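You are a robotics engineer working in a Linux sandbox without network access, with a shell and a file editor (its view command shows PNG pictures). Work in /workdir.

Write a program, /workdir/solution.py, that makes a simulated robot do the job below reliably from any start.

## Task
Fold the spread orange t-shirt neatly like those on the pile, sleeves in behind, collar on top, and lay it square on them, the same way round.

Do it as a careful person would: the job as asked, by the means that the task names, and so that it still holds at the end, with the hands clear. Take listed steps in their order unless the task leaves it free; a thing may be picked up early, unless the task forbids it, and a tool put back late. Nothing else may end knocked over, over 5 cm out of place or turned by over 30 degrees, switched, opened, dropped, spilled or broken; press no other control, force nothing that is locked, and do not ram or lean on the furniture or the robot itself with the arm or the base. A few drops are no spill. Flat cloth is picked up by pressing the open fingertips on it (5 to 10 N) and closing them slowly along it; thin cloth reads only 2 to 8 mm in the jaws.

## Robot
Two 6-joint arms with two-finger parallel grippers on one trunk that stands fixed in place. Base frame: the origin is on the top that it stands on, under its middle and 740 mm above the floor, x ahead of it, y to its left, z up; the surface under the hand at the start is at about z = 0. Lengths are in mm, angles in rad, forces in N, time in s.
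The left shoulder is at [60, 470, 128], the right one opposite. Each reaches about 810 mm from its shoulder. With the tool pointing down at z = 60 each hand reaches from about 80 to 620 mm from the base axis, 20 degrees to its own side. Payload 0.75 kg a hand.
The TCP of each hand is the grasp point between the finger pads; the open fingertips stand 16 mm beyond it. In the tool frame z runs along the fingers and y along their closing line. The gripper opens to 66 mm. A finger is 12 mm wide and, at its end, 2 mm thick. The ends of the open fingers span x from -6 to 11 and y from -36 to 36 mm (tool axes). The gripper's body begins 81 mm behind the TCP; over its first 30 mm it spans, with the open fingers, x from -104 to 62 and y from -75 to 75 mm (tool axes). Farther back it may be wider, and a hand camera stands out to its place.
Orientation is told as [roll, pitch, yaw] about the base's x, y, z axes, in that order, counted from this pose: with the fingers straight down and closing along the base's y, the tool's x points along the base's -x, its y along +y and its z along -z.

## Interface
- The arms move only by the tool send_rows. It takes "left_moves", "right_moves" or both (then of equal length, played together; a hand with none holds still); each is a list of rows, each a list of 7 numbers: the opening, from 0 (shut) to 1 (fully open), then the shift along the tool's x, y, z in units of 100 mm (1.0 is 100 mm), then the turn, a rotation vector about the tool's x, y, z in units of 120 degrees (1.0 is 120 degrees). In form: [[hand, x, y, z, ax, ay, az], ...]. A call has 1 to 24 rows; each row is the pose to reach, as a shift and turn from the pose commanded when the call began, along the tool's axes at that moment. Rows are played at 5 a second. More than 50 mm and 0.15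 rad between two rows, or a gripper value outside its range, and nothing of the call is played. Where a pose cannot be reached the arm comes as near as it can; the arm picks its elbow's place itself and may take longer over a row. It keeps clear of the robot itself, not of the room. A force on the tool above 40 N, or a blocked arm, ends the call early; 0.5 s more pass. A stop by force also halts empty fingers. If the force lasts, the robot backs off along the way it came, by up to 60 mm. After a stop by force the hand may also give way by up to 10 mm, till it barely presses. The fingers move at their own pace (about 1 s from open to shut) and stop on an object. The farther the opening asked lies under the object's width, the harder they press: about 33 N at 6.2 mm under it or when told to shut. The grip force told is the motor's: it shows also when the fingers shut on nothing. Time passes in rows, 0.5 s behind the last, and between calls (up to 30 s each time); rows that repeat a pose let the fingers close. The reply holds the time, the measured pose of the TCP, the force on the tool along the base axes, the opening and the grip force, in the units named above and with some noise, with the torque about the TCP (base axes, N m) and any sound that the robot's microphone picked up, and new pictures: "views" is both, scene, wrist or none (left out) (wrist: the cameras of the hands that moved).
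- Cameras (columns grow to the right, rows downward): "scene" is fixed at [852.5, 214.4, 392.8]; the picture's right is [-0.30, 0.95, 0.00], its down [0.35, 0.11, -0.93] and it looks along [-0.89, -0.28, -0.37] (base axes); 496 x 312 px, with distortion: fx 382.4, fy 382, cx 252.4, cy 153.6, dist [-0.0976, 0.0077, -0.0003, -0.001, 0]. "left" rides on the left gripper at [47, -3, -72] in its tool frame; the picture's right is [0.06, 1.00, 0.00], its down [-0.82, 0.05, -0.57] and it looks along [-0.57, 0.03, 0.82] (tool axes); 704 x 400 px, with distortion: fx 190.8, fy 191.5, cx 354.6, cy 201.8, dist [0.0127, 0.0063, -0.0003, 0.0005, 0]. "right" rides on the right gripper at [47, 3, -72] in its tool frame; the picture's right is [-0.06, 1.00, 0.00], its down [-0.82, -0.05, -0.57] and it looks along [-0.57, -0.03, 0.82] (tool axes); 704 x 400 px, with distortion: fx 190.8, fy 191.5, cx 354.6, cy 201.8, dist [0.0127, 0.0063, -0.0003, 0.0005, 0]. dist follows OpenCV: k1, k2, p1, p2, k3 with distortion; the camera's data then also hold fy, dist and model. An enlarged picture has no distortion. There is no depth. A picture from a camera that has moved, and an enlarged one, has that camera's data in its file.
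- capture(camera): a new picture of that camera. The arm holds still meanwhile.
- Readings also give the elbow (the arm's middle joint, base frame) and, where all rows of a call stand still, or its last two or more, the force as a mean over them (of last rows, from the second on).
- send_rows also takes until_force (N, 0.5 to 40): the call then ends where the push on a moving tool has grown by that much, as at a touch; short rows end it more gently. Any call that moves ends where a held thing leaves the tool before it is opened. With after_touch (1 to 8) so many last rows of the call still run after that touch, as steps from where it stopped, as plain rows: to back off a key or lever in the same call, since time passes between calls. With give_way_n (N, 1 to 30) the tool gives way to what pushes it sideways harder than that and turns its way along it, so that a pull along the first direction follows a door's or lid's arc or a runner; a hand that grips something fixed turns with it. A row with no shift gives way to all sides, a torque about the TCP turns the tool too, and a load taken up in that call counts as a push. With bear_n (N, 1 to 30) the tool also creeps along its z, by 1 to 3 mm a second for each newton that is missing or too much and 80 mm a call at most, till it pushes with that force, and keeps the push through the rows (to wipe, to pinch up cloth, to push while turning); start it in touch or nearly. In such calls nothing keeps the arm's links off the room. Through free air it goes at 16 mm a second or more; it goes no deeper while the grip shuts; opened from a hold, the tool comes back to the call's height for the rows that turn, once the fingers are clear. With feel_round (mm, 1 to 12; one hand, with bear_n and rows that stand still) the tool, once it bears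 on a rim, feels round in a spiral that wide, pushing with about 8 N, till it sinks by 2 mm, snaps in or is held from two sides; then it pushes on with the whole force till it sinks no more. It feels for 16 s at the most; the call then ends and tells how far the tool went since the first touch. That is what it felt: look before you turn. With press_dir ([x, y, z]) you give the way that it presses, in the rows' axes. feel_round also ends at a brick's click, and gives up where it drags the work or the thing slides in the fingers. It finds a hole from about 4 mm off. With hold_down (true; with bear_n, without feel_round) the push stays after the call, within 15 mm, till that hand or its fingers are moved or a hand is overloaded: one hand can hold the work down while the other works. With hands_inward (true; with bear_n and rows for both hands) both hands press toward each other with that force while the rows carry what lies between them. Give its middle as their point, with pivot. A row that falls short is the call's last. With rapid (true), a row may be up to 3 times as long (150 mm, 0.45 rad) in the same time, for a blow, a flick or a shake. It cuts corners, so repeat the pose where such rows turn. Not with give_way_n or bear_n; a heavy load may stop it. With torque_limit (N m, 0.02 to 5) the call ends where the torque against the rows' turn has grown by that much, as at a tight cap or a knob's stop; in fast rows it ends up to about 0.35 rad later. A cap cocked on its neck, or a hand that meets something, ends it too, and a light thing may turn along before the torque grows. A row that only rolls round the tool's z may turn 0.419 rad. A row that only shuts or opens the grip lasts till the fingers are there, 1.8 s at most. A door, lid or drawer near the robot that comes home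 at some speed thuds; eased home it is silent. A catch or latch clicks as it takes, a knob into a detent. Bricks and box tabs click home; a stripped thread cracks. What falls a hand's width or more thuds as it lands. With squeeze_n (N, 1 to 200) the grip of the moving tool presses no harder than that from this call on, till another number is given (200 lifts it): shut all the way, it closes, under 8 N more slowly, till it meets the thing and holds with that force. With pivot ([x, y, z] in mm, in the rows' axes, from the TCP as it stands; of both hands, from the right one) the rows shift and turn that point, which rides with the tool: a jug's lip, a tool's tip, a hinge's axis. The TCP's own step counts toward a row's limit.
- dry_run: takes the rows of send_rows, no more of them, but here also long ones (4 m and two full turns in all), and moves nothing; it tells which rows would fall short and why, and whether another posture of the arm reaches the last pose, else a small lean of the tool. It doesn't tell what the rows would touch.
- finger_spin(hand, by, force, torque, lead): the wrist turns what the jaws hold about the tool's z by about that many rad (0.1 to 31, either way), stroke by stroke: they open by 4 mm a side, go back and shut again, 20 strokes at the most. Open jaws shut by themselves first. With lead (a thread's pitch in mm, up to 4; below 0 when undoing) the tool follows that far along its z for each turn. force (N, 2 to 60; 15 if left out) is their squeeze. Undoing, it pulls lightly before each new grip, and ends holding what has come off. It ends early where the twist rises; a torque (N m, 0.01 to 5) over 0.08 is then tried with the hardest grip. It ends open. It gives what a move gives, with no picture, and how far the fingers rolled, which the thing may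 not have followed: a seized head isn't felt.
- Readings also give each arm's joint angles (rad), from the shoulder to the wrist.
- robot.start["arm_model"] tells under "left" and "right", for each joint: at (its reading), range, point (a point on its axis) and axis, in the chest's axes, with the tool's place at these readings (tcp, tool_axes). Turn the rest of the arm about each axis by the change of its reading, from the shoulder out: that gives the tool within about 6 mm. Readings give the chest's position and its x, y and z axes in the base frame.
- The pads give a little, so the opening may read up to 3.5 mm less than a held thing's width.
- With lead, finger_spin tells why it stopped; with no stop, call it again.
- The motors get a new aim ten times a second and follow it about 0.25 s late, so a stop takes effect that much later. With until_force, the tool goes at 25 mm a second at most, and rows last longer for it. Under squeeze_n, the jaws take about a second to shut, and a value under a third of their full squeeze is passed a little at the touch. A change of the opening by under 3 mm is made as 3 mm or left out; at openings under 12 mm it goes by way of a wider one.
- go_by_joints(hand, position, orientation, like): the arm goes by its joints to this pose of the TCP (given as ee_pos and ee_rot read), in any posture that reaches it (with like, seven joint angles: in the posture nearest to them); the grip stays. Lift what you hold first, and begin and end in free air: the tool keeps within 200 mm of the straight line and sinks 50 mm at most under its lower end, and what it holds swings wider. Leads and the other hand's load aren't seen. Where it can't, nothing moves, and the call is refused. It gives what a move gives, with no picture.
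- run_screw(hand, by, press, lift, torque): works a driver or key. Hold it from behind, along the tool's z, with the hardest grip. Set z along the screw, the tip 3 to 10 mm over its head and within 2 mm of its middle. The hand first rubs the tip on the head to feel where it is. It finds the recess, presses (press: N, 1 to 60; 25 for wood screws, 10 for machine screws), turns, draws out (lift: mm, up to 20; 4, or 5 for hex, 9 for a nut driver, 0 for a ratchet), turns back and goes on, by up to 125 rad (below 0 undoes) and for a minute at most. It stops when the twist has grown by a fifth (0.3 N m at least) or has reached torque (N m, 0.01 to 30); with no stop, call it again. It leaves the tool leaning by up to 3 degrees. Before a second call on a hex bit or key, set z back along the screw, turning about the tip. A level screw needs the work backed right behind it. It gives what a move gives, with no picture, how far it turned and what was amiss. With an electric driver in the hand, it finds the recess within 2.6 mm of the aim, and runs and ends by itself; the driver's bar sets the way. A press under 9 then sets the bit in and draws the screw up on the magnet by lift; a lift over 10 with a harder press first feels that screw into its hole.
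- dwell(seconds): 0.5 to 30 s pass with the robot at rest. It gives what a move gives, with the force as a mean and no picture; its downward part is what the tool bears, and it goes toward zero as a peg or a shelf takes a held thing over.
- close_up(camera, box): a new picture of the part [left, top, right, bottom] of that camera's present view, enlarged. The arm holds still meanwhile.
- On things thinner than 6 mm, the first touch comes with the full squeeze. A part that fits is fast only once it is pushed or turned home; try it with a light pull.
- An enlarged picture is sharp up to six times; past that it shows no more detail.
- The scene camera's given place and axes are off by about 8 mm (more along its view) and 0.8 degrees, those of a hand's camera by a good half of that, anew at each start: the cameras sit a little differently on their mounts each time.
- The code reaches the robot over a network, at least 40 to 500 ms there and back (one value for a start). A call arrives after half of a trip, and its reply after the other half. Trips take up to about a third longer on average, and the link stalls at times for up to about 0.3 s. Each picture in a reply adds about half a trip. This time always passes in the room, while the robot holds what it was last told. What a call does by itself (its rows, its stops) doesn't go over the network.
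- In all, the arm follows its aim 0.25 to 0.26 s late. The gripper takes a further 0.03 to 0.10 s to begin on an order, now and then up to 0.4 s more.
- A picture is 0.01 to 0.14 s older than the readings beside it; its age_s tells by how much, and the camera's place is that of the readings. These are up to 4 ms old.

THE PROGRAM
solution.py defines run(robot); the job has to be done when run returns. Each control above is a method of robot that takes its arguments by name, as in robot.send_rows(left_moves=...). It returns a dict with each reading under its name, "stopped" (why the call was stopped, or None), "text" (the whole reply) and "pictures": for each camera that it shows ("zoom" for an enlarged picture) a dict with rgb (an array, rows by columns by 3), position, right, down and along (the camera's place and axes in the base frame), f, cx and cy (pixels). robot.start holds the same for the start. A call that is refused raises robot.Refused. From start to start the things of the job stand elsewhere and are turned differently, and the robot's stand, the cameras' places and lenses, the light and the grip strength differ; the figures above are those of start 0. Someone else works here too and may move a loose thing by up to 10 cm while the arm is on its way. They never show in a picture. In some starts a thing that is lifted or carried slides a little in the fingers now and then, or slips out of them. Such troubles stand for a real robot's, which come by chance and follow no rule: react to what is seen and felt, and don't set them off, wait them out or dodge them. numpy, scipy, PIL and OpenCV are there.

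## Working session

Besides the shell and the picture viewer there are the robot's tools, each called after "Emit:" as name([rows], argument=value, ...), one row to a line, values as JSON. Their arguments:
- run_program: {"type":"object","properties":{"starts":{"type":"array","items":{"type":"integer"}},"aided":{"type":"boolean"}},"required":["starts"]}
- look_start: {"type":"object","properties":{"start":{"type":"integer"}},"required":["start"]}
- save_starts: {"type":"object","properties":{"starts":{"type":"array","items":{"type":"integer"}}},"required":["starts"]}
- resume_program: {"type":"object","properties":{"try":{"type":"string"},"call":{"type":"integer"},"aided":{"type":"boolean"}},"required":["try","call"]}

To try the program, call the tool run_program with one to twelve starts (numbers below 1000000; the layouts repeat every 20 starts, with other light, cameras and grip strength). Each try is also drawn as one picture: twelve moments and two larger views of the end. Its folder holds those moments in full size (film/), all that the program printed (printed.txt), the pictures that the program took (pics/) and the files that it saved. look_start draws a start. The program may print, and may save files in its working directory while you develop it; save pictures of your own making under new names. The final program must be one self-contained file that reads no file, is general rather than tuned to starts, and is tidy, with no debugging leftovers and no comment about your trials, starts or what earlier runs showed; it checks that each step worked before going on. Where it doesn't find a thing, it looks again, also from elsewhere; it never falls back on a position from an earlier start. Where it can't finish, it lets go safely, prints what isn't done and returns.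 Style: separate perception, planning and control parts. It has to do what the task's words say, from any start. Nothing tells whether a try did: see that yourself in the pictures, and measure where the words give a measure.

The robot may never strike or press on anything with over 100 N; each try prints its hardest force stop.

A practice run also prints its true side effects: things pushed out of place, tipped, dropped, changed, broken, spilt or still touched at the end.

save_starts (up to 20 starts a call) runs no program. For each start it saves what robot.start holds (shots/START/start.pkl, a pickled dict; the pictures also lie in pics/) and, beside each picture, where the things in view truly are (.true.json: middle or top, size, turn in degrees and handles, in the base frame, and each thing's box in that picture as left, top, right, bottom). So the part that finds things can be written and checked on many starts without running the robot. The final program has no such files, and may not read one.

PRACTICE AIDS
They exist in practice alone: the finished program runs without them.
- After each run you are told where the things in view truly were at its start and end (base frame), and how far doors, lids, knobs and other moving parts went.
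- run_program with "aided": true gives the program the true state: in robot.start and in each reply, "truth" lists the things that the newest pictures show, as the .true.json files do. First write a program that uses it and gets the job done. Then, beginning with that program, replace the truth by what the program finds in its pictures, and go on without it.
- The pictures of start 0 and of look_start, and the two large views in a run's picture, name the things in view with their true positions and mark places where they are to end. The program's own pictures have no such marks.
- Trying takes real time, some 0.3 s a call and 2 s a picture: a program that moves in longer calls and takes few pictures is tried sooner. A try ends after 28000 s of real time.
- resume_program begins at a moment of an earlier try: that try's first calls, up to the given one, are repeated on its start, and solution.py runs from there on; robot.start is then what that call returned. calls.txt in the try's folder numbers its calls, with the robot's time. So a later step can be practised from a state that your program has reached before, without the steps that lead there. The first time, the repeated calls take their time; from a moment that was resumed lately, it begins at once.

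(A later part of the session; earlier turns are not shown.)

```bash
cd /workdir; sed -n 520,1108p dev/main.py | head -c 29000
```

```text
    def poses(self):
        return [self.touch.shifted(HOVER * UP), self.touch.shifted(-15 * UP), *self.path, *self.leave]


def least_tilt(arm, plan, start=0.0):
    """The smallest tilt with which the arm reaches every pose that plan(tilt) lists."""
    for tilt in np.arange(start, 0.95, 0.05):
        if all(arm.reaches(pose) for pose in plan(tilt)):
            return tilt
    raise OutOfReach("the cloth is out of the arms' reach")


def view_pose(arm, target, yaw, distance, pitch, lean=(0.0, 0.0)):
    """A pose from which the hand camera sees a point of the table above its fingers."""
    outward = (target - arm.shoulder[:2]) / np.linalg.norm(target - arm.shoulder[:2])

    def plan(tilt):
        axes = tool_axes(yaw, pitch, lean + tilt * outward)
        return [Pose(at_height(target) + axes @ [0.14 * distance - 47, 0, 88 - distance], axes)]
    return plan(least_tilt(arm, plan))[0]


def overview(arms, target, turn=0.0):
    """Poses from which both hands look at a place from opposite sides."""
    return {hand: view_pose(arms[hand], target + [0, 70 * side], (turn - 1.5) * side, 430, 0.3)
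            for hand, side in SIDE.items()}


def survey_poses(arms, centre):
    """Views of the spread shirt from postures that differ in every joint."""
    stations = [((-120, 160), 0.9, 260, 0.1, 0.0), ((0, 150), 0.0, 400, 0.1, 0.0),
                ((-60, 110), 1.5, 330, 0.3, 0.45), ((170, 140), 2.1, 260, 0.1, 0.0),
                ((-80, 120), 1.5, 280, 0.35, -0.45), ((0, 50), 1.5, 430, 0.3, 0.0)]
    return [{hand: view_pose(arms[hand], centre + [x, y * side], -yaw * side, distance, pitch, (lean, 0))
             for hand, side in SIDE.items()} for (x, y), yaw, distance, pitch, lean in stations]


def pile_poses(arms, hand, target):
    """Two views of the pile by the hand that reaches it, the other hand out of the way."""
    rest = {other: Pose(np.array([300.0, 250.0 * side, 200.0]), tool_axes(-side))
            for other, side in SIDE.items() if other != hand}
    side = SIDE[hand]
    return [{hand: view_pose(arms[hand], target + [15, 0], 0.0, 480, 0.15), **rest},
            {hand: view_pose(arms[hand], target - [0, 10 * side], -1.5 * side, 420, -0.15, (0.1, 0))}]


def across_place(shirt, pile):
    """Where to lay the shirt across the table so that its hem keeps off the pile."""
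    clear = pile.centre[1] + (pile.shape.width + shirt.shape.length) / 2 + 25
    return ACROSS_AT + [0, np.clip(clear - ACROSS_AT[1], 0, 90)]


def plan_slide(arms, garment, slide, centre, angle):
    """Fingertip paths for the first choice of contacts in reach, and the frame they lead to."""
    turn = np.clip(wrap(angle - garment.frame.angle), -1.8, 1.8)
    for shares in slide.contacts:
        contacts = {hand: garment.shape.size * share for hand, share in shares.items()}
        with suppress(OutOfReach):
            return (slide_paths(arms, garment, contacts, centre - garment.centre, turn),
                    Frame.placing(garment.shape.middle, centre, garment.frame.angle + turn))
    raise OutOfReach("the shirt lies out of the arms' reach")


def slide_paths(arms, garment, contacts, shift, turn):
    """The fingertips keep the cloth taut between them, and go a little too far as they trail."""
    between = np.mean(list(contacts.values()), axis=0)
    shift = shift * (1 + 10 / (np.linalg.norm(shift) + 10))

    def pose(hand, share, pitch):
        frame = Frame.placing(garment.shape.middle, garment.centre + share * shift,
                              garment.frame.angle + share * turn)
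        taut = contacts[hand] + 0.03 * min(1, 6 * share) * (contacts[hand] - between)
        return Pose(at_height(frame.world(taut)), tool_axes((share - 0.5) * turn - SIDE[hand] * np.pi / 4, pitch))

    count = max(4, *(pose(hand, 0, 0).rows_to(pose(hand, 1, 0), 26) for hand in contacts))

    def path(hand, pitch):
        return [pose(hand, share, pitch) for share in np.linspace(0, 1, count + 1)]

    def swept(hand, pitch):
        return [step.shifted(z * UP) for step in path(hand, pitch) for z in (-15, HOVER)]

    # The hands press along one direction in their tool axes, so their pitches are kept alike.
    most = max(least_tilt(arms[hand], lambda p: swept(hand, p)) for hand in contacts)
    return {hand: path(hand, most - least_tilt(arms[hand], lambda less: swept(hand, most - less)))
            for hand in contacts}


def plan_fold(arms, grips, out, fold):
    """Turn a flap over against the direction `out`. grips: hand -> (point held, its travel)."""
    def carry(hand, first_pitch, last_pitch):
        point, travel = grips[hand]
        apart = np.array([-out[1], out[0]]) * np.sign(out[0]) * SIDE[hand]
        # Much pitch would stretch the wrist at the top of the arc; less lean also avoids the trunk.
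        middle_pitch = min((first_pitch + last_pitch) / 2, 0.55)
        leans = fold.leans[0], fold.leans[1] - max(0, last_pitch - 0.6)

        def pose(share):
            xy = point - out * travel * (1 - np.cos(np.pi * share)) / 2 + apart * fold.spread * min(1, 4 * share)
            z = fold.arch * travel / 2 * np.sin(np.pi * share) + fold.height * share
            pitch = np.interp(share, [0, 0.55, 1], [first_pitch, middle_pitch, last_pitch])
            lean = np.interp(share, [0, 0.85], leans)
            return Pose(at_height(xy, z), tool_axes(heading(-apart), pitch, out * lean))

        # The opened fingers stroke on, which lays the flap's end flat.
        stroke = [pose(1).shifted(at_height(-30 * out, -fold.dip) * share) for share in (0.25, 0.5, 0.75, 1, 1)]
        return Carry(pose(0).shifted(at_height(out * fold.pinch.opening / 2)), pose(0),
                     [pose(share) for share in np.linspace(0, 1, 16)[1:]],
                     stroke + [stroke[-1].shifted(up * UP) for up in (25, 60)])

    first = max(least_tilt(arms[hand], lambda p: carry(hand, p, p).poses()[:3], fold.pitch) for hand in grips)
    last = max(least_tilt(arms[hand], lambda p: carry(hand, first, p).poses()[8:], fold.pitch) for hand in grips)
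    return {hand: carry(hand, first, last) for hand in grips}


def side_grips(shirt, side, width):
    """Grips on what still lies open of a side: the sleeve's end and the hem's corner."""
    upper = shirt.contour[shirt.contour[:, 0] < shirt.shape.middle[0]]
    sleeve_u, sleeve_v = upper[np.argmax(side * upper[:, 1])] * [1, side]
    hem_u = shirt.shape.top + shirt.shape.length - 35
    held = {"left": (sleeve_u + 8, sleeve_v - 48, 11), "right": (hem_u, shirt.side_at(hem_u, side) - 33, 1)}
    return {hand: (shirt.frame.world((u, side * v)), 2 * (v - ease) - width)
            for hand, (u, v, ease) in held.items() if 2 * (v - ease) - width > 20}


def plan_side_fold(arms, shirt, side, width):
    grips = side_grips(shirt, side, width)
    return plan_fold(arms, grips, side * shirt.frame.v, SIDE_FOLD) if grips else {}


def plan_half_fold(arms, strip, pile):
    """Both hands take the shoulders by their edge and lay them over the hem."""
    depth = 48
    u = strip.shape.top + depth
    travel = strip.shape.length + OVERLAP - 2 * depth
    grips = {hand: (strip.frame.world((u, -side * (strip.side_at(u + 20, -side) - 22))), travel)
             for hand, side in SIDE.items()}
    return plan_fold(arms, grips, -strip.frame.u - open_side(pile) * DRAW_SKEW / travel, HALF_FOLD)


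def open_side(pile):
    """The direction from the pile to its long side that faces the middle of the table."""
    return pile.frame.v * np.sign(pile.frame.v @ (LENGTHWISE_AT - pile.centre))


def alongside(packet, pile):
    """Where the packet lies ready to be drawn onto the pile."""
    return pile.centre + open_side(pile) * ((pile.shape.width + packet.shape.width) / 2 + PILE_GAP)


def plan_draw(arms, hand, packet, pile, pinch):
    """Pinch the packet's side, draw it over the pile with the far side trailing, and lay it down.

    It is lifted so high that its corners clear the pile, yet not so steeply that it opens.
    """
    back, reach = open_side(pile), pinch.opening / 2
    inset = packet.shape.width / 2 + 21 - pinch.opening
    start = packet.centre + BALANCE * packet.frame.u - inset * packet.frame.v * np.sign(packet.frame.v @ back)
    end = pile.centre + BALANCE * pile.frame.u - (inset + DRAW_SLACK) * back
    way = (start - end) @ back
    top = pile.shape.height + ROUNDING
    ground = top if (packet.centre - pile.centre) @ back < pile.shape.width + PILE_GAP / 3 else 0.0
    high, low = top + min(78, 20 + 0.4 * way), top + 16
    lifted, over = start - min(35, way / 3) * back, end + min(55, way / 3) * back
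    yaw, askew = heading(back) + SIDE[hand] * np.pi / 2, wrap(packet.frame.angle - pile.frame.angle)

    def carry(pitch):
        def pose(xy, z, lean, turn=0.0):
            return Pose(at_height(xy, z), tool_axes(yaw + turn, pitch, lean * back))

        # Leant, the outer finger comes down lower than the inner one and gets under all layers.
        touch = pose(start - back * reach * np.cos(0.3), ground + reach * np.sin(0.3) - 4, 0.3, askew)
        stages = [pose(start, ground, 0.45, askew), pose(start, (ground + high) / 2, 0.3, askew / 2),
                  pose(lifted, high, 0.15), pose(over, high, 0.15),
                  pose((over + end) / 2, (high + low) / 2, 0.3), pose(end, low, 0.7)]
        path = [a.toward(b, (k + 1) / count)
                for a, b, count in zip(stages, stages[1:], (3, 3, 8, 5, 5)) for k in range(count)]
        leave = [path[-1].shifted(at_height(-away * back, up)) for away, up in ((15, 5), (32, 12), (50, 25), (60, 60))]
        return Carry(touch, stages[0], path, leave)

    return {hand: carry(least_tilt(arms[hand], lambda p: carry(p).poses()))}


def plan_pats(arms, hand, pile):
    """Poses of the open fingertips that press the humps out of a packet lying on the pile."""
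    yaw = heading(open_side(pile)) + SIDE[hand] * np.pi / 2
    places = [pile.centre + u * pile.shape.length * pile.frame.u + v * pile.shape.width * open_side(pile)
              for v in (-0.27, 0.25) for u in (-0.27, 0.05, 0.32)]

    def plan(pitch):
        return [Pose(at_height(xy, pile.shape.height + ROUNDING + PRESSED), tool_axes(yaw, pitch)) for xy in places]
    return plan(least_tilt(arms[hand], plan))


# ========================================================================= control

class Hands:
    """Moves the fingertips to true poses, allowing for the arms' errors and friction."""

    FRICTION_LAG = np.array([0.001, 0.011, 0.010, 0.005, 0.005, 0.0035])
    JOINT_STEP = 0.24  # the most that a joint turns in one row
    CLEAR = 160.0      # height above which a hand is well clear of the things on the table

    def __init__(self, robot):
        self.robot, self.reply = robot, robot.start
        chest = np.array(robot.start["chest position"])
        self.arms = {hand: Arm(robot.start["arm_model"][hand], chest) for hand in SIDE}
        self.command = {hand: self.reading(hand) for hand in SIDE}
        self.joints = {hand: self.arms[hand].inverse(self.command[hand]) for hand in SIDE}
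        self.lag = {hand: np.zeros(6) for hand in SIDE}
        self.opening = {hand: self.gap(hand) for hand in SIDE}
        self.has_pressed = dict.fromkeys(SIDE, False)

    def reading(self, hand):
        axes = Rotation.from_euler("xyz", self.reply[hand + "_ee_rot"]).as_matrix() @ FINGERS_DOWN
        return Pose(self.reply[hand + "_ee_pos"] + TCP_TO_TIP * axes[:, 2], axes)

    def gap(self, hand):
        return self.reply[hand + "_finger_gap"]

    def holds(self, hand):
        return self.gap(hand) > 0.9

    def pose(self, hand):
        """The true pose that the hand was last sent to."""
        return self.arms[hand].forward(self.joints[hand] + self.arms[hand].errors[:6])

    def place_on(self, paths):
        """The step of these paths that the hands are nearest to."""
        away = [[np.linalg.norm(pose.tip - self.pose(hand).tip) for pose in path] for hand, path in paths.items()]
        return int(np.sum(away, axis=0).argmin())

    def _command_for(self, hand, pose):
        arm = self.arms[hand]
        joints = arm.inverse(pose) - arm.errors[:6]
        self.lag[hand] = np.clip(self.lag[hand] + (joints - self.joints[hand]) / 2,
                                 -self.FRICTION_LAG, self.FRICTION_LAG)
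        self.joints[hand] = joints
        return arm.forward(joints + self.lag[hand])

    def follow(self, paths, openings=repeat(None), press=None, pictures=False):
        """Go through equally long lists of poses, with an opening for each step if given."""
        rows, last = [], self.command
        for opening, *poses in zip(openings, *paths.values()):
            before = dict(self.joints)
            step = {hand: self._command_for(hand, pose) for hand, pose in zip(paths, poses)}
            if opening is not None:
                self.opening.update(dict.fromkeys(paths, opening))
            swing = max(np.abs(wrap(self.joints[hand] - before[hand])).max() for hand in paths)
            count = max(1 + int(swing / self.JOINT_STEP), *(last[hand].rows_to(step[hand], 47) for hand in paths))
            rows += [{hand: (last[hand].toward(step[hand], (i + 1) / count), self.opening[hand]) for hand in paths}
                     for i in range(count)]
            last = step
        for first in range(0, len(rows), 24):
            options = {"views": "wrist"} if pictures and first + 24 >= len(rows) else {}
            if press:
                down = np.mean([-self.command[hand].axes[2] for hand in paths], axis=0)
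                options.update(bear_n=press, press_dir=down.tolist())
            self._send(rows[first:first + 24], options)
        for hand in paths:
            if not press:
                self._track_command(hand)
            self.has_pressed[hand] = bool(press)

    def _send(self, rows, options):
        for hand in rows[0]:
            begin = self.command[hand]
            options[hand + "_moves"] = [
                np.r_[np.clip(opening / FULL_OPENING, 0, 1),
                      (begin.axes.T @ (pose.tip - TCP_TO_TIP * pose.axes[:, 2] - begin.tip) + TCP_TO_TIP * UP) / 100,
                      turn_between(begin.axes, pose.axes) / np.radians(120)].tolist()
                for pose, opening in (row[hand] for row in rows)]
        self.reply = self.robot.send_rows(**options)
        if self.reply["stopped"] or "out of reach" in self.reply["text"]:
            for hand in rows[0]:
                self._restart_from_reading(hand)
            raise CutShort(f"a move was cut short ({self.reply['stopped'] or 'out of reach'})")
        self.command.update({hand: pose for hand, (pose, _) in rows[-1].items()})

    def _restart_from_reading(self, hand):
        self.command[hand] = self.reading(hand)
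        self.joints[hand] = self.arms[hand].inverse(self.command[hand])

    def _track_command(self, hand):
        """Rows count from the robot's own command, which drifts, and sinks when it presses."""
        seen, meant = self.reading(hand), self.arms[hand].forward(self.joints[hand])
        trust = np.array([0.25, 0.25, 1.0 if self.has_pressed[hand] else 0.25])
        tip, axes = self.command[hand]
        self.command[hand] = Pose(tip + trust * (seen.tip - meant.tip),
                                  axes @ turn_by(0.25 * turn_between(meant.axes, seen.axes)))

    def move(self, goals, opening=None, step=38, pictures=False):
        starts = {hand: self.pose(hand) for hand in goals}
        count = max(starts[hand].rows_to(goals[hand], step) for hand in goals)
        shares = [(k + 1) / count for k in range(count)] + [1] * pictures
        self.follow({hand: [starts[hand].toward(goals[hand], s) for s in shares] for hand in goals},
                    repeat(opening), pictures=pictures)

    def look(self, goals, opening=3.0):
        self.move(goals, opening, pictures=True)
        for hand in goals:
            if self.reply[hand + "_joint angles"][5] < 0 and goals[hand].tip[2] > self.CLEAR:
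                self._turn_wrist_back(hand)
                self.move(goals, pictures=True)
        return [View(self.arms[hand], self.reading(hand), self.reply["pictures"][hand], self.gap(hand) < 10)
                for hand in goals]

    def _turn_wrist_back(self, hand):
        """Leave the wrist's mirrored posture, for which the arm's errors are not known."""
        like = wrap(np.array(self.reply[hand + "_joint angles"]) * [1, 1, 1, 1, 1, -1, 1]
                    + [0, 0, 0, 0, np.pi, 0, np.pi])
        tip, axes = self.command[hand]
        self.reply = self.robot.go_by_joints(
            hand=hand, position=(tip - TCP_TO_TIP * axes[:, 2]).tolist(),
            orientation=Rotation.from_matrix(axes @ FINGERS_DOWN).as_euler("xyz").tolist(), like=like.tolist())
        if self.reply["stopped"]:
            self._restart_from_reading(hand)
            raise CutShort(f"a wrist did not turn back ({self.reply['stopped']})")

    def rise(self, which, by=60.0):
        self.move({hand: self.pose(hand).shifted(by * UP) for hand in which})

    def let_go(self):
        """Open the hands that are low over the table and lift them clear."""
        low = [hand for hand in SIDE if self.pose(hand).tip[2] < self.CLEAR]
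        if low:
            self.follow({hand: [self.pose(hand)] * 4 for hand in low}, repeat(45))
            self.rise(low, 70)


class Job:
    """The steps of the job, each of them checked by a new look."""

    def __init__(self, robot):
        self.hands = Hands(robot)
        self.arms = self.hands.arms
        self.shirt = self.pile = None

    @property
    def pile_hand(self):
        return "left" if self.pile.centre[1] > 0 else "right"

    def on_cloth(self, pose):
        """The pose raised by the shirt's thickness under a fingertip."""
        return pose.shifted(min(0.3 * self.shirt.shape.height, 5.0) * UP)

    # ---- looking

    def survey(self):
        """Find the spread shirt and use it to calibrate the arms and their cameras."""
        guess = spread_shape(HALF_SHIRT)
        for target in ([350, 60], [330, 150], [330, -60]):
            views = self.hands.look(overview(self.arms, np.array(target, float)))
            frame, score = search(views, guess)
            if score < 0.3:
                continue
            for poses in survey_poses(self.arms, frame.world(guess.middle)):
                views += self.hands.look(poses)
            frame, _ = search(views, guess)
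            shape, frame, agreement = calibrate(views, list(self.arms.values()), frame)
            if np.sort(agreement)[1] > 0.6:
                self.shirt = Garment(shape, frame, contour_of(views, shape, frame))
                return
        raise Trouble("the spread shirt was not found")

    def find_pile(self):
        half, _, width, length, _ = self.shirt.shape
        guess = Shape(half, (-1, 1), 0.55 * width, length / 2, 35.0)
        views = []
        for x, y in ((430, 320), (250, 250), (450, 430)):
            views += self.hands.look({hand: view_pose(self.arms[hand], (x, y * side), 0.0, 450, 0.2)
                                      for hand, side in SIDE.items()})
            frame, score = search(views, guess, other=self.shirt)
            if score > 0.6:
                self.pile = Garment(guess, frame, guess.outline())
                self.pile = measure_either_way(views + self.close_views(self.pile.centre), guess, frame, (20, 5, 1.5))
                return
        raise Trouble("the pile was not found")

    def close_views(self, target):
        return [self.hands.look(poses)[0] for poses in pile_poses(self.arms, self.pile_hand, target)]

    def look_at_pile(self):
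        for _ in attempts("the pile was lost from sight"):
            views, before = self.close_views(self.pile.centre), self.pile
            frame, score = search(views, before.shape, before.frame, self.shirt)
            self.pile = measure(views, before.shape, frame, (0, 0, 0))
            if score > 0.6 and np.linalg.norm(self.pile.centre - before.centre) < 25:
                return

    def look_at_shirt(self, *expected):
        """Measure the shirt as that pair of shape and frame which fits it best; twice if it looks odd."""
        expected = expected or [self.shirt[:2]]
        shape, frame = expected[0]
        for attempt in attempts("the shirt was lost from sight"):
            aim = frame.world(shape.middle)
            if shape.is_packet:
                views = self.close_views(aim + [10 * attempt, 0])
            else:
                views = self.hands.look(overview(self.arms, aim, 0.15 * attempt))
            shape, frame, score = max(((shape, *search(views, shape, frame, self.pile)) for shape, frame in expected),
                                      key=lambda found: found[2])
            if score > 0.3 and np.linalg.norm(frame.world(shape.middle) - aim) < 50:
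                seen = measure(views, shape, frame, (15, 15, 0) if shape.folded else (0, 0, 0))
                self.shirt = tell_from_pile(seen, shape, self.pile) if shape.is_packet else seen
                if seen.misfit() < MOST_MISFIT or attempt > 0:
                    return

    def check_outline(self, failure):
        if self.shirt.misfit() > MOST_MISFIT:
            raise Trouble(failure)

    def check_size(self):
        if np.abs(self.shirt.shape.size - self.pile.shape.size).max() > TOLERANCE + SIZE_ERROR:
            raise Trouble("the folded shirt differs in size from those on the pile")

    def check_on_pile(self):
        if not self.shirt.lies_at(self.pile.centre, self.pile.frame.angle, TOLERANCE, 0.17):
            raise Trouble("the folded shirt does not lie square on the pile")
        self.check_outline("the folded shirt has come open on the pile")

    # ---- handling

    def come_down(self, poses, opening):
        """Set the open fingertips on the shirt, unless something has been moved meanwhile."""
        above = {hand: pose.shifted(HOVER * UP) for hand, pose in poses.items()}
        before = self.shirt, self.pile
        if not still_there(self.hands.look(above, opening), before):
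            self.look_at_shirt()
            self.look_at_pile()
            if not all(now.lies_at(was.centre, was.frame.angle, 8, 0.05)
                       for now, was in zip((self.shirt, self.pile), before)):
                return False
            self.hands.move(above, opening)
        self.hands.move({hand: self.on_cloth(pose) for hand, pose in poses.items()}, step=18)
        return True

    def slide(self, slide, centre, angle):
        """Press on the shirt, slide it toward this place and angle, and see where it got to."""
        paths, frame = plan_slide(self.arms, self.shirt, slide, centre, angle)
        if self.come_down({hand: path[0] for hand, path in paths.items()}, slide.opening):
            with suppress(CutShort):
                self.hands.follow({hand: [self.on_cloth(pose) for pose in path[:1] * 3 + path]
                                   for hand, path in paths.items()}, press=slide.force)
            self.hands.rise(paths)
        self.look_at_shirt((self.shirt.shape, frame), (self.shirt.shape, self.shirt.frame))

    def line_up(self, slide, centre, angle, plan):
        """Slide the shirt until it lies near this place and angle with plan(shirt) in reach; return that."""
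        for _ in attempts("the shirt does not slide into place", 5):
            if self.shirt.lies_at(centre, angle, slide.within, slide.within_angle):
                with suppress(OutOfReach):
                    return plan(self.shirt)
            self.slide(slide, centre, angle)
            self.check_outline("the shirt has rucked up")

    def pinch(self, carries, pinch):
        """Press on the cloth and shut the fingers along it; tell whether every hand has it."""
        if not self.come_down({hand: carry.touch for hand, carry in carries.items()}, pinch.opening):
            return False
        shares = np.r_[np.zeros(5), np.linspace(0, 1, 7), 1]
        self.hands.follow({hand: [self.on_cloth(carry.touch.toward(carry.shut, share)) for share in shares]
                           for hand, carry in carries.items()}, pinch.opening * (1 - shares), press=pinch.force)
        if all(self.hands.gap(hand) > pinch.least_gap for hand in carries):
            return True
        self.hands.let_go()
        return False

    def advance(self, paths, end, enough):
        """Go on along the paths, once more after a stop; tell whether enough hands brought the cloth."""
        for _ in range(2):
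            try:
                self.hands.follow({hand: path[self.hands.place_on(paths):end] for hand, path in paths.items()})
                return enough(map(self.hands.holds, paths))
            except CutShort:
                if not enough(map(self.hands.holds, paths)):
                    break
        return False

    def lay_down(self, carries, pinch):
        """Take the pinched cloth to the end of its path and let go; tell whether it got there.

        A corner that slips falls back before the top of the arc and forward after it,
        and the other hand goes the same way.
        """
        paths = {hand: carry.path for hand, carry in carries.items()}
        lifted, top = 5, 8
        if self.advance(paths, lifted, all) and self.advance(paths, top, all) and self.advance(paths, None, any):
            self.hands.follow({hand: carry.path[-1:] * 5 + carry.leave for hand, carry in carries.items()},
                              repeat(pinch.release))
            return True
        if any(map(self.hands.holds, paths)):
            self.hands.follow({hand: carry.path[self.hands.place_on(paths)::-1] + [carry.touch.shifted(10 * UP)]
                               for hand, carry in carries.items()})
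        self.hands.let_go()
        return False

    def carry(self, carries, pinch, outcome):
        """Pick the cloth up, lay it down, and look whether it has taken this shape and frame."""
        if carries and self.pinch(carries, pinch) and self.lay_down(carries, pinch):
            self.look_at_shirt(outcome, self.shirt[:2])
        else:
            self.look_at_shirt(self.shirt[:2], outcome)

    # ---- steps

    def fold_side(self, side):
        width = self.pile.shape.width
        folded = self.shirt.shape.side_in(side, width)
        for _ in attempts("a side does not stay folded in"):
            carries = self.line_up(SPREAD_SLIDE, across_place(self.shirt, self.pile), ACROSS,
                                   lambda shirt: plan_side_fold(self.arms, shirt, side, width))
            self.carry(carries, SIDE_FOLD.pinch, (folded, self.shirt.frame))
            if side in self.shirt.shape.folded and not side_grips(self.shirt, side, width):
                break
        self.check_outline("a side is folded askew")

    def fold_sides(self):
        for side in (-1, 1):
            self.fold_side(side)

    def fold_in_half(self):
        for _ in attempts("the shirt does not stay folded in half"):
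            carries = self.line_up(STRIP_SLIDE, LENGTHWISE_AT, LENGTHWISE,
                                   lambda shirt: plan_half_fold(self.arms, shirt, self.pile))
            strip, frame, _ = self.shirt
            turned = Frame(frame.world((strip.top + strip.length, 0)), frame.angle + np.pi)
            self.carry(carries, HALF_FOLD.pinch, (strip.halved(), turned))
            if self.shirt.shape.is_packet:
                break
        self.check_outline("the halves lie askew")
        self.check_size()

    def bring_alongside(self, pinch):
        for _ in attempts("the pile does not stay in its place"):
            pile = self.pile
            self.line_up(PACKET_SLIDES[self.pile_hand], alongside(self.shirt, pile), pile.frame.angle,
                         lambda shirt: plan_draw(self.arms, self.pile_hand, shirt, self.pile, pinch))
            self.look_at_pile()
            if self.pile.lies_at(pile.centre, pile.frame.angle, 15, 0.1):
                break
        self.check_size()

    def lay_on_pile(self):
        self.look_at_pile()
        packet = self.shirt.shape
        stacked = packet._replace(height=packet.height + self.pile.shape.height)
        tries = attempts("the folded shirt does not get onto the pile", 5)
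        while (short := (self.shirt.centre - self.pile.centre) @ open_side(self.pile)) > TOLERANCE:
            # A shallow pinch leaves the packet smoothest, a deeper one is surer to take all layers.
            pinch = PACKET_PINCH._replace(opening=min(PACKET_PINCH.opening + 7 * next(tries), FULL_OPENING))
            if short > 0.75 * packet.width:
                self.shirt = self.shirt._replace(shape=packet)
                self.bring_alongside(pinch)
            carries = plan_draw(self.arms, self.pile_hand, self.shirt, self.pile, pinch)
            self.carry(carries, pinch, (stacked, self.pile.frame))
        self.check_on_pile()

    def pat_flat(self):
        hand = self.pile_hand
        for pose in plan_pats(self.arms, hand, self.pile):
            self.hands.move({h
```

```bash
cd /workdir; sed -n 1000,1108p dev/main.py
```

```text
    def lay_down(self, carries, pinch):
        """Take the pinched cloth to the end of its path and let go; tell whether it got there.

        A corner that slips falls back before the top of the arc and forward after it,
        and the other hand goes the same way.
        """
        paths = {hand: carry.path for hand, carry in carries.items()}
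        lifted, top = 5, 8
        if self.advance(paths, lifted, all) and self.advance(paths, top, all) and self.advance(paths, None, any):
            self.hands.follow({hand: carry.path[-1:] * 5 + carry.leave for hand, carry in carries.items()},
                              repeat(pinch.release))
            return True
        if any(map(self.hands.holds, paths)):
            self.hands.follow({hand: carry.path[self.hands.place_on(paths)::-1] + [carry.touch.shifted(10 * UP)]
                               for hand, carry in carries.items()})
        self.hands.let_go()
        return False

    def carry(self, carries, pinch, outcome):
        """Pick the cloth up, lay it down, and look whether it has taken this shape and frame."""
        if carries and self.pinch(carries, pinch) and self.lay_down(carries, pinch):
            self.look_at_shirt(outcome, self.shirt[:2])
        else:
            self.look_at_shirt(self.shirt[:2], outcome)

    # ---- steps

    def fold_side(self, side):
        width = self.pile.shape.width
        folded = self.shirt.shape.side_in(side, width)
        for _ in attempts("a side does not stay folded in"):
            carries = self.line_up(SPREAD_SLIDE, across_place(self.shirt, self.pile), ACROSS,
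                                   lambda shirt: plan_side_fold(self.arms, shirt, side, width))
            self.carry(carries, SIDE_FOLD.pinch, (folded, self.shirt.frame))
            if side in self.shirt.shape.folded and not side_grips(self.shirt, side, width):
                break
        self.check_outline("a side is folded askew")

    def fold_sides(self):
        for side in (-1, 1):
            self.fold_side(side)

    def fold_in_half(self):
        for _ in attempts("the shirt does not stay folded in half"):
            carries = self.line_up(STRIP_SLIDE, LENGTHWISE_AT, LENGTHWISE,
                                   lambda shirt: plan_half_fold(self.arms, shirt, self.pile))
            strip, frame, _ = self.shirt
            turned = Frame(frame.world((strip.top + strip.length, 0)), frame.angle + np.pi)
            self.carry(carries, HALF_FOLD.pinch, (strip.halved(), turned))
            if self.shirt.shape.is_packet:
                break
        self.check_outline("the halves lie askew")
        self.check_size()

    def bring_alongside(self, pinch):
        for _ in attempts("the pile does not stay in its place"):
            pile = self.pile
            self.line_up(PACKET_SLIDES[self.pile_hand], alongside(self.shirt, pile), pile.frame.angle,
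                         lambda shirt: plan_draw(self.arms, self.pile_hand, shirt, self.pile, pinch))
            self.look_at_pile()
            if self.pile.lies_at(pile.centre, pile.frame.angle, 15, 0.1):
                break
        self.check_size()

    def lay_on_pile(self):
        self.look_at_pile()
        packet = self.shirt.shape
        stacked = packet._replace(height=packet.height + self.pile.shape.height)
        tries = attempts("the folded shirt does not get onto the pile", 5)
        while (short := (self.shirt.centre - self.pile.centre) @ open_side(self.pile)) > TOLERANCE:
            # A shallow pinch leaves the packet smoothest, a deeper one is surer to take all layers.
            pinch = PACKET_PINCH._replace(opening=min(PACKET_PINCH.opening + 7 * next(tries), FULL_OPENING))
            if short > 0.75 * packet.width:
                self.shirt = self.shirt._replace(shape=packet)
                self.bring_alongside(pinch)
            carries = plan_draw(self.arms, self.pile_hand, self.shirt, self.pile, pinch)
            self.carry(carries, pinch, (stacked, self.pile.frame))
        self.check_on_pile()

    def pat_flat(self):
        hand = self.pile_hand
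        for pose in plan_pats(self.arms, hand, self.pile):
            self.hands.move({hand: pose.shifted(HOVER * UP)}, opening=45)
            with suppress(CutShort):
                self.hands.move({hand: pose}, step=18)
            self.hands.rise([hand])
        self.look_at_shirt()
        self.check_on_pile()


STEPS = [(Job.survey, "finding the shirt"),
         (Job.find_pile, "finding the pile"),
         (Job.fold_sides, "folding the sides and sleeves in"),
         (Job.fold_in_half, "folding the collar half on top"),
         (Job.lay_on_pile, "laying it square on the pile"),
         (Job.pat_flat, "patting it flat")]


def run(robot):
    job = Job(robot)
    for done, (step, _) in enumerate(STEPS):
        try:
            step(job)
        except (Trouble, robot.Refused) as trouble:
            with suppress(Trouble, robot.Refused):
                job.hands.let_go()
            print(f"Stopped: {trouble}. Not done: {', '.join(name for _, name in STEPS[done:])}.")
            return
    print("The shirt lies folded on the pile.")
```

```bash
cd /workdir; sed -i 's/if score > 0.3 and np.linalg.norm(frame.world(shape.middle) - aim) < 50:/if score > 0.25 and np.linalg.norm(frame.world(shape.middle) - aim) < 50:/' dev/main.py; grep -n "score > 0.25" dev/main.py; cp dev/main.py solution.py; cp dev/main.py dev/main_068.py; python3 -c "import solution"; python3 -m pyflakes solution.py 2>&1 | head; cat dev/fin.py; ls runs | tail -5
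```

```text
923:            if score > 0.25 and np.linalg.norm(frame.world(shape.middle) - aim) < 50:
python3.13: No module named pyflakes
import sys,glob,cv2,numpy as np
# fin.py run index : crops of the last hand-camera views
ims=[]
for d in sorted(glob.glob('/workdir/runs/'+sys.argv[1]+'_*'),key=lambda d:int(d.split('start')[1])):
    f=sorted(glob.glob(d+'/pics/*right.png'))[int(sys.argv[2])]; im=cv2.imread(f)
    b,g,r=cv2.split(im.astype(float)); m=((r-.75*g-.25*b)/(im.max(2)+12.)>.12).astype(np.uint8); m[200:]=0; m[:,:230]=0; m[:,480:]=0
    n,l,st,c=cv2.connectedComponentsWithStats(m); k=1+np.argmax(st[1:,4]); x,y=c[k]
    M=np.array([[2.4,0,225-2.4*x],[0,2.4,225-2.4*y]]); o=cv2.warpAffine(im,M,(450,450),flags=cv2.INTER_CUBIC)
    cv2.putText(o,d.split('start')[1],(4,18),0,.6,(0,255,255),2); ims.append(o)
while len(ims)%4: ims.append(ims[0]*0)
cv2.imwrite('/tmp/a.png',np.vstack([np.hstack(ims[k:k+4]) for k in range(0,len(ims),4)]))
067_start2014
067_start2015
067_start2018
067_start2019
067_start2035
```

Emit:
run_program(starts=[2006,3000,3001,3002,3003,3004,3005,3006,3007,3008,3009,3010])

```text
start 2006: the program ran to its end; ended at 226 s after 85 calls; force stops 0; side effects: none; picture: runs/069_start2006/film.png
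truly, at the start (base frame, mm): orange t-shirt middle [390.0, 55.0, 2.0], its own corners (two of the hem, then the upper outer ends) [[623.0, 219.0, 2.0], [619.0, -114.0, 2.0], [272.0, -196.0, 3.0], [278.0, 309.0, 3.0]], the middle of its top edge [187.0, 58.0, 2.0], 100% lying open; folded orange t-shirt middle [437.0, -347.0, 31.0], turned 91.0 degrees; folded orange t-shirt middle [439.0, -350.0, 10.0], turned 89.0 degrees
truly, at the end (base frame, mm): orange t-shirt middle [449.0, -346.0, 53.0], its own corners (two of the hem, then the upper outer ends) [[346.0, -380.0, 59.0], [343.0, -325.0, 52.0], [432.0, -365.0, 51.0], [456.0, -327.0, 46.0]], the middle of its top edge [348.0, -352.0, 57.0], 27% lying open; folded orange t-shirt middle [437.0, -349.0, 31.0], turned 91.0 degrees; folded orange t-shirt middle [439.0, -350.0, 10.0], turned 89.0 degrees
The shirt lies folded on the pile.

start 3000: the program ran to its end; ended at 224 s after 84 calls; force stops 0; side effects: none; picture: runs/069_start3000/film.png
truly, at the start (base frame, mm): orange t-shirt middle [374.0, 69.0, 2.0], its own corners (two of the hem, then the upper outer ends) [[608.0, 232.0, 2.0], [603.0, -101.0, 2.0], [255.0, -181.0, 3.0], [263.0, 323.0, 3.0]], the middle of its top edge [171.0, 72.0, 2.0], 100% lying open; folded orange t-shirt middle [437.0, -347.0, 31.0], turned 91.0 degrees; folded orange t-shirt middle [439.0, -350.0, 10.0], turned 89.0 degrees
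truly, at the end (base frame, mm): orange t-shirt middle [436.0, -347.0, 53.0], its own corners (two of the hem, then the upper outer ends) [[340.0, -384.0, 53.0], [332.0, -308.0, 51.0], [422.0, -368.0, 57.0], [454.0, -369.0, 47.0]], the middle of its top edge [332.0, -355.0, 50.0], 28% lying open; folded orange t-shirt middle [437.0, -347.0, 31.0], turned 91.0 degrees; folded orange t-shirt middle [439.0, -350.0, 10.0], turned 89.0 degrees
The shirt lies folded on the pile.

start 3001: the program ran to its end; ended at 228 s after 85 calls; force stops 0; side effects: none; picture: runs/069_start3001/film.png
truly, at the start (base frame, mm): orange t-shirt middle [364.0, 116.0, 2.0], its own corners (two of the hem, then the upper outer ends) [[574.0, 309.0, 2.0], [613.0, -22.0, 2.0], [280.0, -147.0, 3.0], [220.0, 354.0, 3.0]], the middle of its top edge [163.0, 93.0, 2.0], 100% lying open; folded orange t-shirt middle [437.0, -297.0, 31.0], turned 91.0 degrees; folded orange t-shirt middle [439.0, -300.0, 10.0], turned 89.0 degrees
truly, at the end (base frame, mm): orange t-shirt middle [444.0, -300.0, 54.0], its own corners (two of the hem, then the upper outer ends) [[341.0, -337.0, 50.0], [333.0, -262.0, 52.0], [432.0, -332.0, 58.0], [467.0, -310.0, 47.0]], the middle of its top edge [342.0, -309.0, 57.0], 27% lying open; folded orange t-shirt middle [437.0, -297.0, 31.0], turned 91.0 degrees; folded orange t-shirt middle [439.0, -300.0, 10.0], turned 89.0 degrees
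The shirt lies folded on the pile.

start 3002: the program ran to its end; ended at 230 s after 85 calls; force stops 0; side effects: none; picture: runs/069_start3002/film.png
truly, at the start (base frame, mm): orange t-shirt middle [356.0, 129.0, 2.0], its own corners (two of the hem, then the upper outer ends) [[594.0, 286.0, 2.0], [580.0, -47.0, 2.0], [231.0, -118.0, 3.0], [252.0, 386.0, 3.0]], the middle of its top edge [153.0, 138.0, 2.0], 100% lying open; folded orange t-shirt middle [437.0, -297.0, 31.0], turned 91.0 degrees; folded orange t-shirt middle [439.0, -300.0, 10.0], turned 89.0 degrees
truly, at the end (base frame, mm): orange t-shirt middle [446.0, -295.0, 53.0], its own corners (two of the hem, then the upper outer ends) [[365.0, -320.0, 43.0], [338.0, -256.0, 55.0], [429.0, -319.0, 53.0], [440.0, -271.0, 46.0]], the middle of its top edge [345.0, -308.0, 47.0], 27% lying open; folded orange t-shirt middle [437.0, -299.0, 31.0], turned 91.0 degrees; folded orange t-shirt middle [439.0, -300.0, 10.0], turned 89.0 degrees
The shirt lies folded on the pile.

start 3003: the program ran to its end; ended at 254 s after 90 calls; force stops 0; side effects: none; picture: runs/069_start3003/film.png
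truly, at the start (base frame, mm): orange t-shirt middle [341.0, 117.0, 2.0], its own corners (two of the hem, then the upper outer ends) [[577.0, 278.0, 2.0], [568.0, -55.0, 2.0], [219.0, -132.0, 3.0], [233.0, 372.0, 3.0]], the middle of its top edge [138.0, 122.0, 2.0], 100% lying open; folded orange t-shirt middle [437.0, -297.0, 31.0], turned 91.0 degrees; folded orange t-shirt middle [439.0, -300.0, 10.0], turned 89.0 degrees
truly, at the end (base frame, mm): orange t-shirt middle [444.0, -302.0, 53.0], its own corners (two of the hem, then the upper outer ends) [[350.0, -334.0, 50.0], [341.0, -261.0, 52.0], [432.0, -341.0, 58.0], [440.0, -290.0, 46.0]], the middle of its top edge [339.0, -303.0, 47.0], 27% lying open; folded orange t-shirt middle [437.0, -298.0, 31.0], turned 91.0 degrees; folded orange t-shirt middle [439.0, -300.0, 10.0], turned 89.0 degrees
The shirt lies folded on the pile.

start 3004: the program ran to its end; ended at 229 s after 90 calls; force stops 0; side effects: none; picture: runs/069_start3004/film.png
truly, at the start (base frame, mm): orange t-shirt middle [351.0, 167.0, 2.0], its own corners (two of the hem, then the upper outer ends) [[605.0, 296.0, 2.0], [554.0, -33.0, 2.0], [198.0, -65.0, 3.0], [277.0, 434.0, 3.0]], the middle of its top edge [151.0, 198.0, 2.0], 100% lying open; folded orange t-shirt middle [437.0, -297.0, 31.0], turned 91.0 degrees; folded orange t-shirt middle [439.0, -300.0, 10.0], turned 89.0 degrees
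truly, at the end (base frame, mm): orange t-shirt middle [443.0, -302.0, 53.0], its own corners (two of the hem, then the upper outer ends) [[342.0, -331.0, 55.0], [333.0, -260.0, 53.0], [427.0, -335.0, 54.0], [439.0, -274.0, 46.0]], the middle of its top edge [340.0, -306.0, 56.0], 28% lying open
The shirt lies folded on the pile.

start 3005: the program ran to its end; ended at 256 s after 86 calls; force stops 0; side effects: none; picture: runs/069_start3005/film.png
truly, at the start (base frame, mm): orange t-shirt middle [352.0, 139.0, 2.0], its own corners (two of the hem, then the upper outer ends) [[577.0, 314.0, 2.0], [590.0, -18.0, 2.0], [247.0, -118.0, 3.0], [227.0, 386.0, 3.0]], the middle of its top edge [149.0, 131.0, 2.0], 100% lying open; folded orange t-shirt middle [437.0, -297.0, 31.0], turned 91.0 degrees; folded orange t-shirt middle [439.0, -300.0, 10.0], turned 89.0 degrees
truly, at the end (base frame, mm): orange t-shirt middle [446.0, -296.0, 53.0], its own corners (two of the hem, then the upper outer ends) [[344.0, -345.0, 47.0], [337.0, -254.0, 52.0], [419.0, -327.0, 53.0], [444.0, -275.0, 46.0]], the middle of its top edge [345.0, -311.0, 55.0], 28% lying open; folded orange t-shirt middle [437.0, -299.0, 31.0], turned 91.0 degrees; folded orange t-shirt middle [439.0, -300.0, 10.0], turned 89.0 degrees
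The shirt lies folded on the pile.

start 3006: the program ran to its end; ended at 239 s after 94 calls; force stops 0; side effects: none; picture: runs/069_start3006/film.png
truly, at the start (base frame, mm): orange t-shirt middle [390.0, 55.0, 2.0], its own corners (two of the hem, then the upper outer ends) [[623.0, 219.0, 2.0], [619.0, -114.0, 2.0], [272.0, -196.0, 3.0], [278.0, 309.0, 3.0]], the middle of its top edge [187.0, 58.0, 2.0], 100% lying open; folded orange t-shirt middle [437.0, -347.0, 31.0], turned 91.0 degrees; folded orange t-shirt middle [439.0, -350.0, 10.0], turned 89.0 degrees
truly, at the end (base frame, mm): orange t-shirt middle [451.0, -349.0, 52.0], its own corners (two of the hem, then the upper outer ends) [[349.0, -393.0, 47.0], [344.0, -309.0, 51.0], [430.0, -377.0, 51.0], [434.0, -313.0, 49.0]], the middle of its top edge [348.0, -353.0, 57.0], 27% lying open; folded orange t-shirt middle [437.0, -350.0, 31.0], turned 91.0 degrees
The shirt lies folded on the pile.

start 3007: the program ran to its end; ended at 242 s after 86 calls; force stops 0; side effects: none; picture: runs/069_start3007/film.png
truly, at the start (base frame, mm): orange t-shirt middle [333.0, 154.0, 2.0], its own corners (two of the hem, then the upper outer ends) [[542.0, 348.0, 2.0], [583.0, 17.0, 2.0], [250.0, -110.0, 3.0], [188.0, 391.0, 3.0]], the middle of its top edge [132.0, 130.0, 2.0], 100% lying open; folded orange t-shirt middle [437.0, -297.0, 31.0], turned 91.0 degrees; folded orange t-shirt middle [439.0, -300.0, 10.0], turned 89.0 degrees
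truly, at the end (base frame, mm): orange t-shirt middle [446.0, -300.0, 54.0], its own corners (two of the hem, then the upper outer ends) [[343.0, -327.0, 48.0], [341.0, -244.0, 54.0], [429.0, -340.0, 58.0], [467.0, -315.0, 46.0]], the middle of its top edge [345.0, -302.0, 56.0], 27% lying open; folded orange t-shirt middle [437.0, -298.0, 31.0], turned 91.0 degrees; folded orange t-shirt middle [439.0, -300.0, 10.0], turned 89.0 degrees
The shirt lies folded on the pile.

start 3008: the program ran to its end; ended at 236 s after 90 calls; force stops 0; side effects: none; picture: runs/069_start3008/film.png
truly, at the start (base frame, mm): orange t-shirt middle [385.0, 120.0, 2.0], its own corners (two of the hem, then the upper outer ends) [[611.0, 294.0, 2.0], [622.0, -39.0, 2.0], [278.0, -136.0, 3.0], [262.0, 368.0, 3.0]], the middle of its top edge [182.0, 113.0, 2.0], 100% lying open; folded orange t-shirt middle [437.0, -297.0, 31.0], turned 91.0 degrees; folded orange t-shirt middle [439.0, -300.0, 10.0], turned 89.0 degrees
truly, at the end (base frame, mm): orange t-shirt middle [447.0, -300.0, 53.0], its own corners (two of the hem, then the upper outer ends) [[342.0, -346.0, 56.0], [337.0, -261.0, 52.0], [434.0, -321.0, 51.0], [447.0, -299.0, 46.0]], the middle of its top edge [347.0, -306.0, 49.0], 27% lying open; folded orange t-shirt middle [437.0, -299.0, 31.0], turned 91.0 degrees; folded orange t-shirt middle [439.0, -300.0, 10.0], turned 89.0 degrees
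The shirt lies folded on the pile.

start 3009: the program ran to its end; ended at 230 s after 90 calls; force stops 0; side effects: none; picture: runs/069_start3009/film.png
truly, at the start (base frame, mm): orange t-shirt middle [331.0, 111.0, 2.0], its own corners (two of the hem, then the upper outer ends) [[539.0, 306.0, 2.0], [582.0, -24.0, 2.0], [250.0, -154.0, 3.0], [185.0, 347.0, 3.0]], the middle of its top edge [130.0, 85.0, 2.0], 100% lying open; folded orange t-shirt middle [437.0, -297.0, 31.0], turned 91.0 degrees; folded orange t-shirt middle [439.0, -300.0, 10.0], turned 89.0 degrees
truly, at the end (base frame, mm): orange t-shirt middle [448.0, -297.0, 53.0], its own corners (two of the hem, then the upper outer ends) [[347.0, -345.0, 44.0], [338.0, -261.0, 59.0], [437.0, -328.0, 52.0], [450.0, -274.0, 46.0]], the middle of its top edge [345.0, -300.0, 54.0], 28% lying open; folded orange t-shirt middle [437.0, -302.0, 31.0], turned 91.0 degrees; folded orange t-shirt middle [439.0, -301.0, 10.0], turned 89.0 degrees
The shirt lies folded on the pile.

start 3010: the program ran to its end; ended at 237 s after 90 calls; force stops 0; side effects: none; picture: runs/069_start3010/film.png
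truly, at the start (base frame, mm): orange t-shirt middle [332.0, 112.0, 2.0], its own corners (two of the hem, then the upper outer ends) [[581.0, 251.0, 2.0], [543.0, -80.0, 2.0], [189.0, -126.0, 3.0], [246.0, 375.0, 3.0]], the middle of its top edge [130.0, 135.0, 2.0], 100% lying open; folded orange t-shirt middle [437.0, -297.0, 31.0], turned 91.0 degrees; folded orange t-shirt middle [439.0, -300.0, 10.0], turned 89.0 degrees
truly, at the end (base frame, mm): orange t-shirt middle [443.0, -301.0, 54.0], its own corners (two of the hem, then the upper outer ends) [[347.0, -345.0, 43.0], [331.0, -259.0, 51.0], [431.0, -330.0, 52.0], [449.0, -300.0, 46.0]], the middle of its top edge [344.0, -306.0, 45.0], 26% lying open; folded orange t-shirt middle [437.0, -297.0, 31.0], turned 91.0 degrees; folded orange t-shirt middle [439.0, -300.0, 10.0], turned 89.0 degrees
The shirt lies folded on the pile.
```

```bash
cd /workdir; python3 dev/fin.py 069 -2; cp /tmp/a.png /tmp/fin069.png; ls runs/069_start3000 runs/069_start3000/film
```

```text
runs/069_start3000:
calls.txt
film
film.png
pics
printed.txt
solution.py

runs/069_start3000/film:
00_0s.png
01_20s.png
02_35s.png
03_54s.png
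04_70s.png
05_80s.png
06_101s.png
07_117s.png
08_142s.png
09_172s.png
10_195s.png
11_224s.png
```

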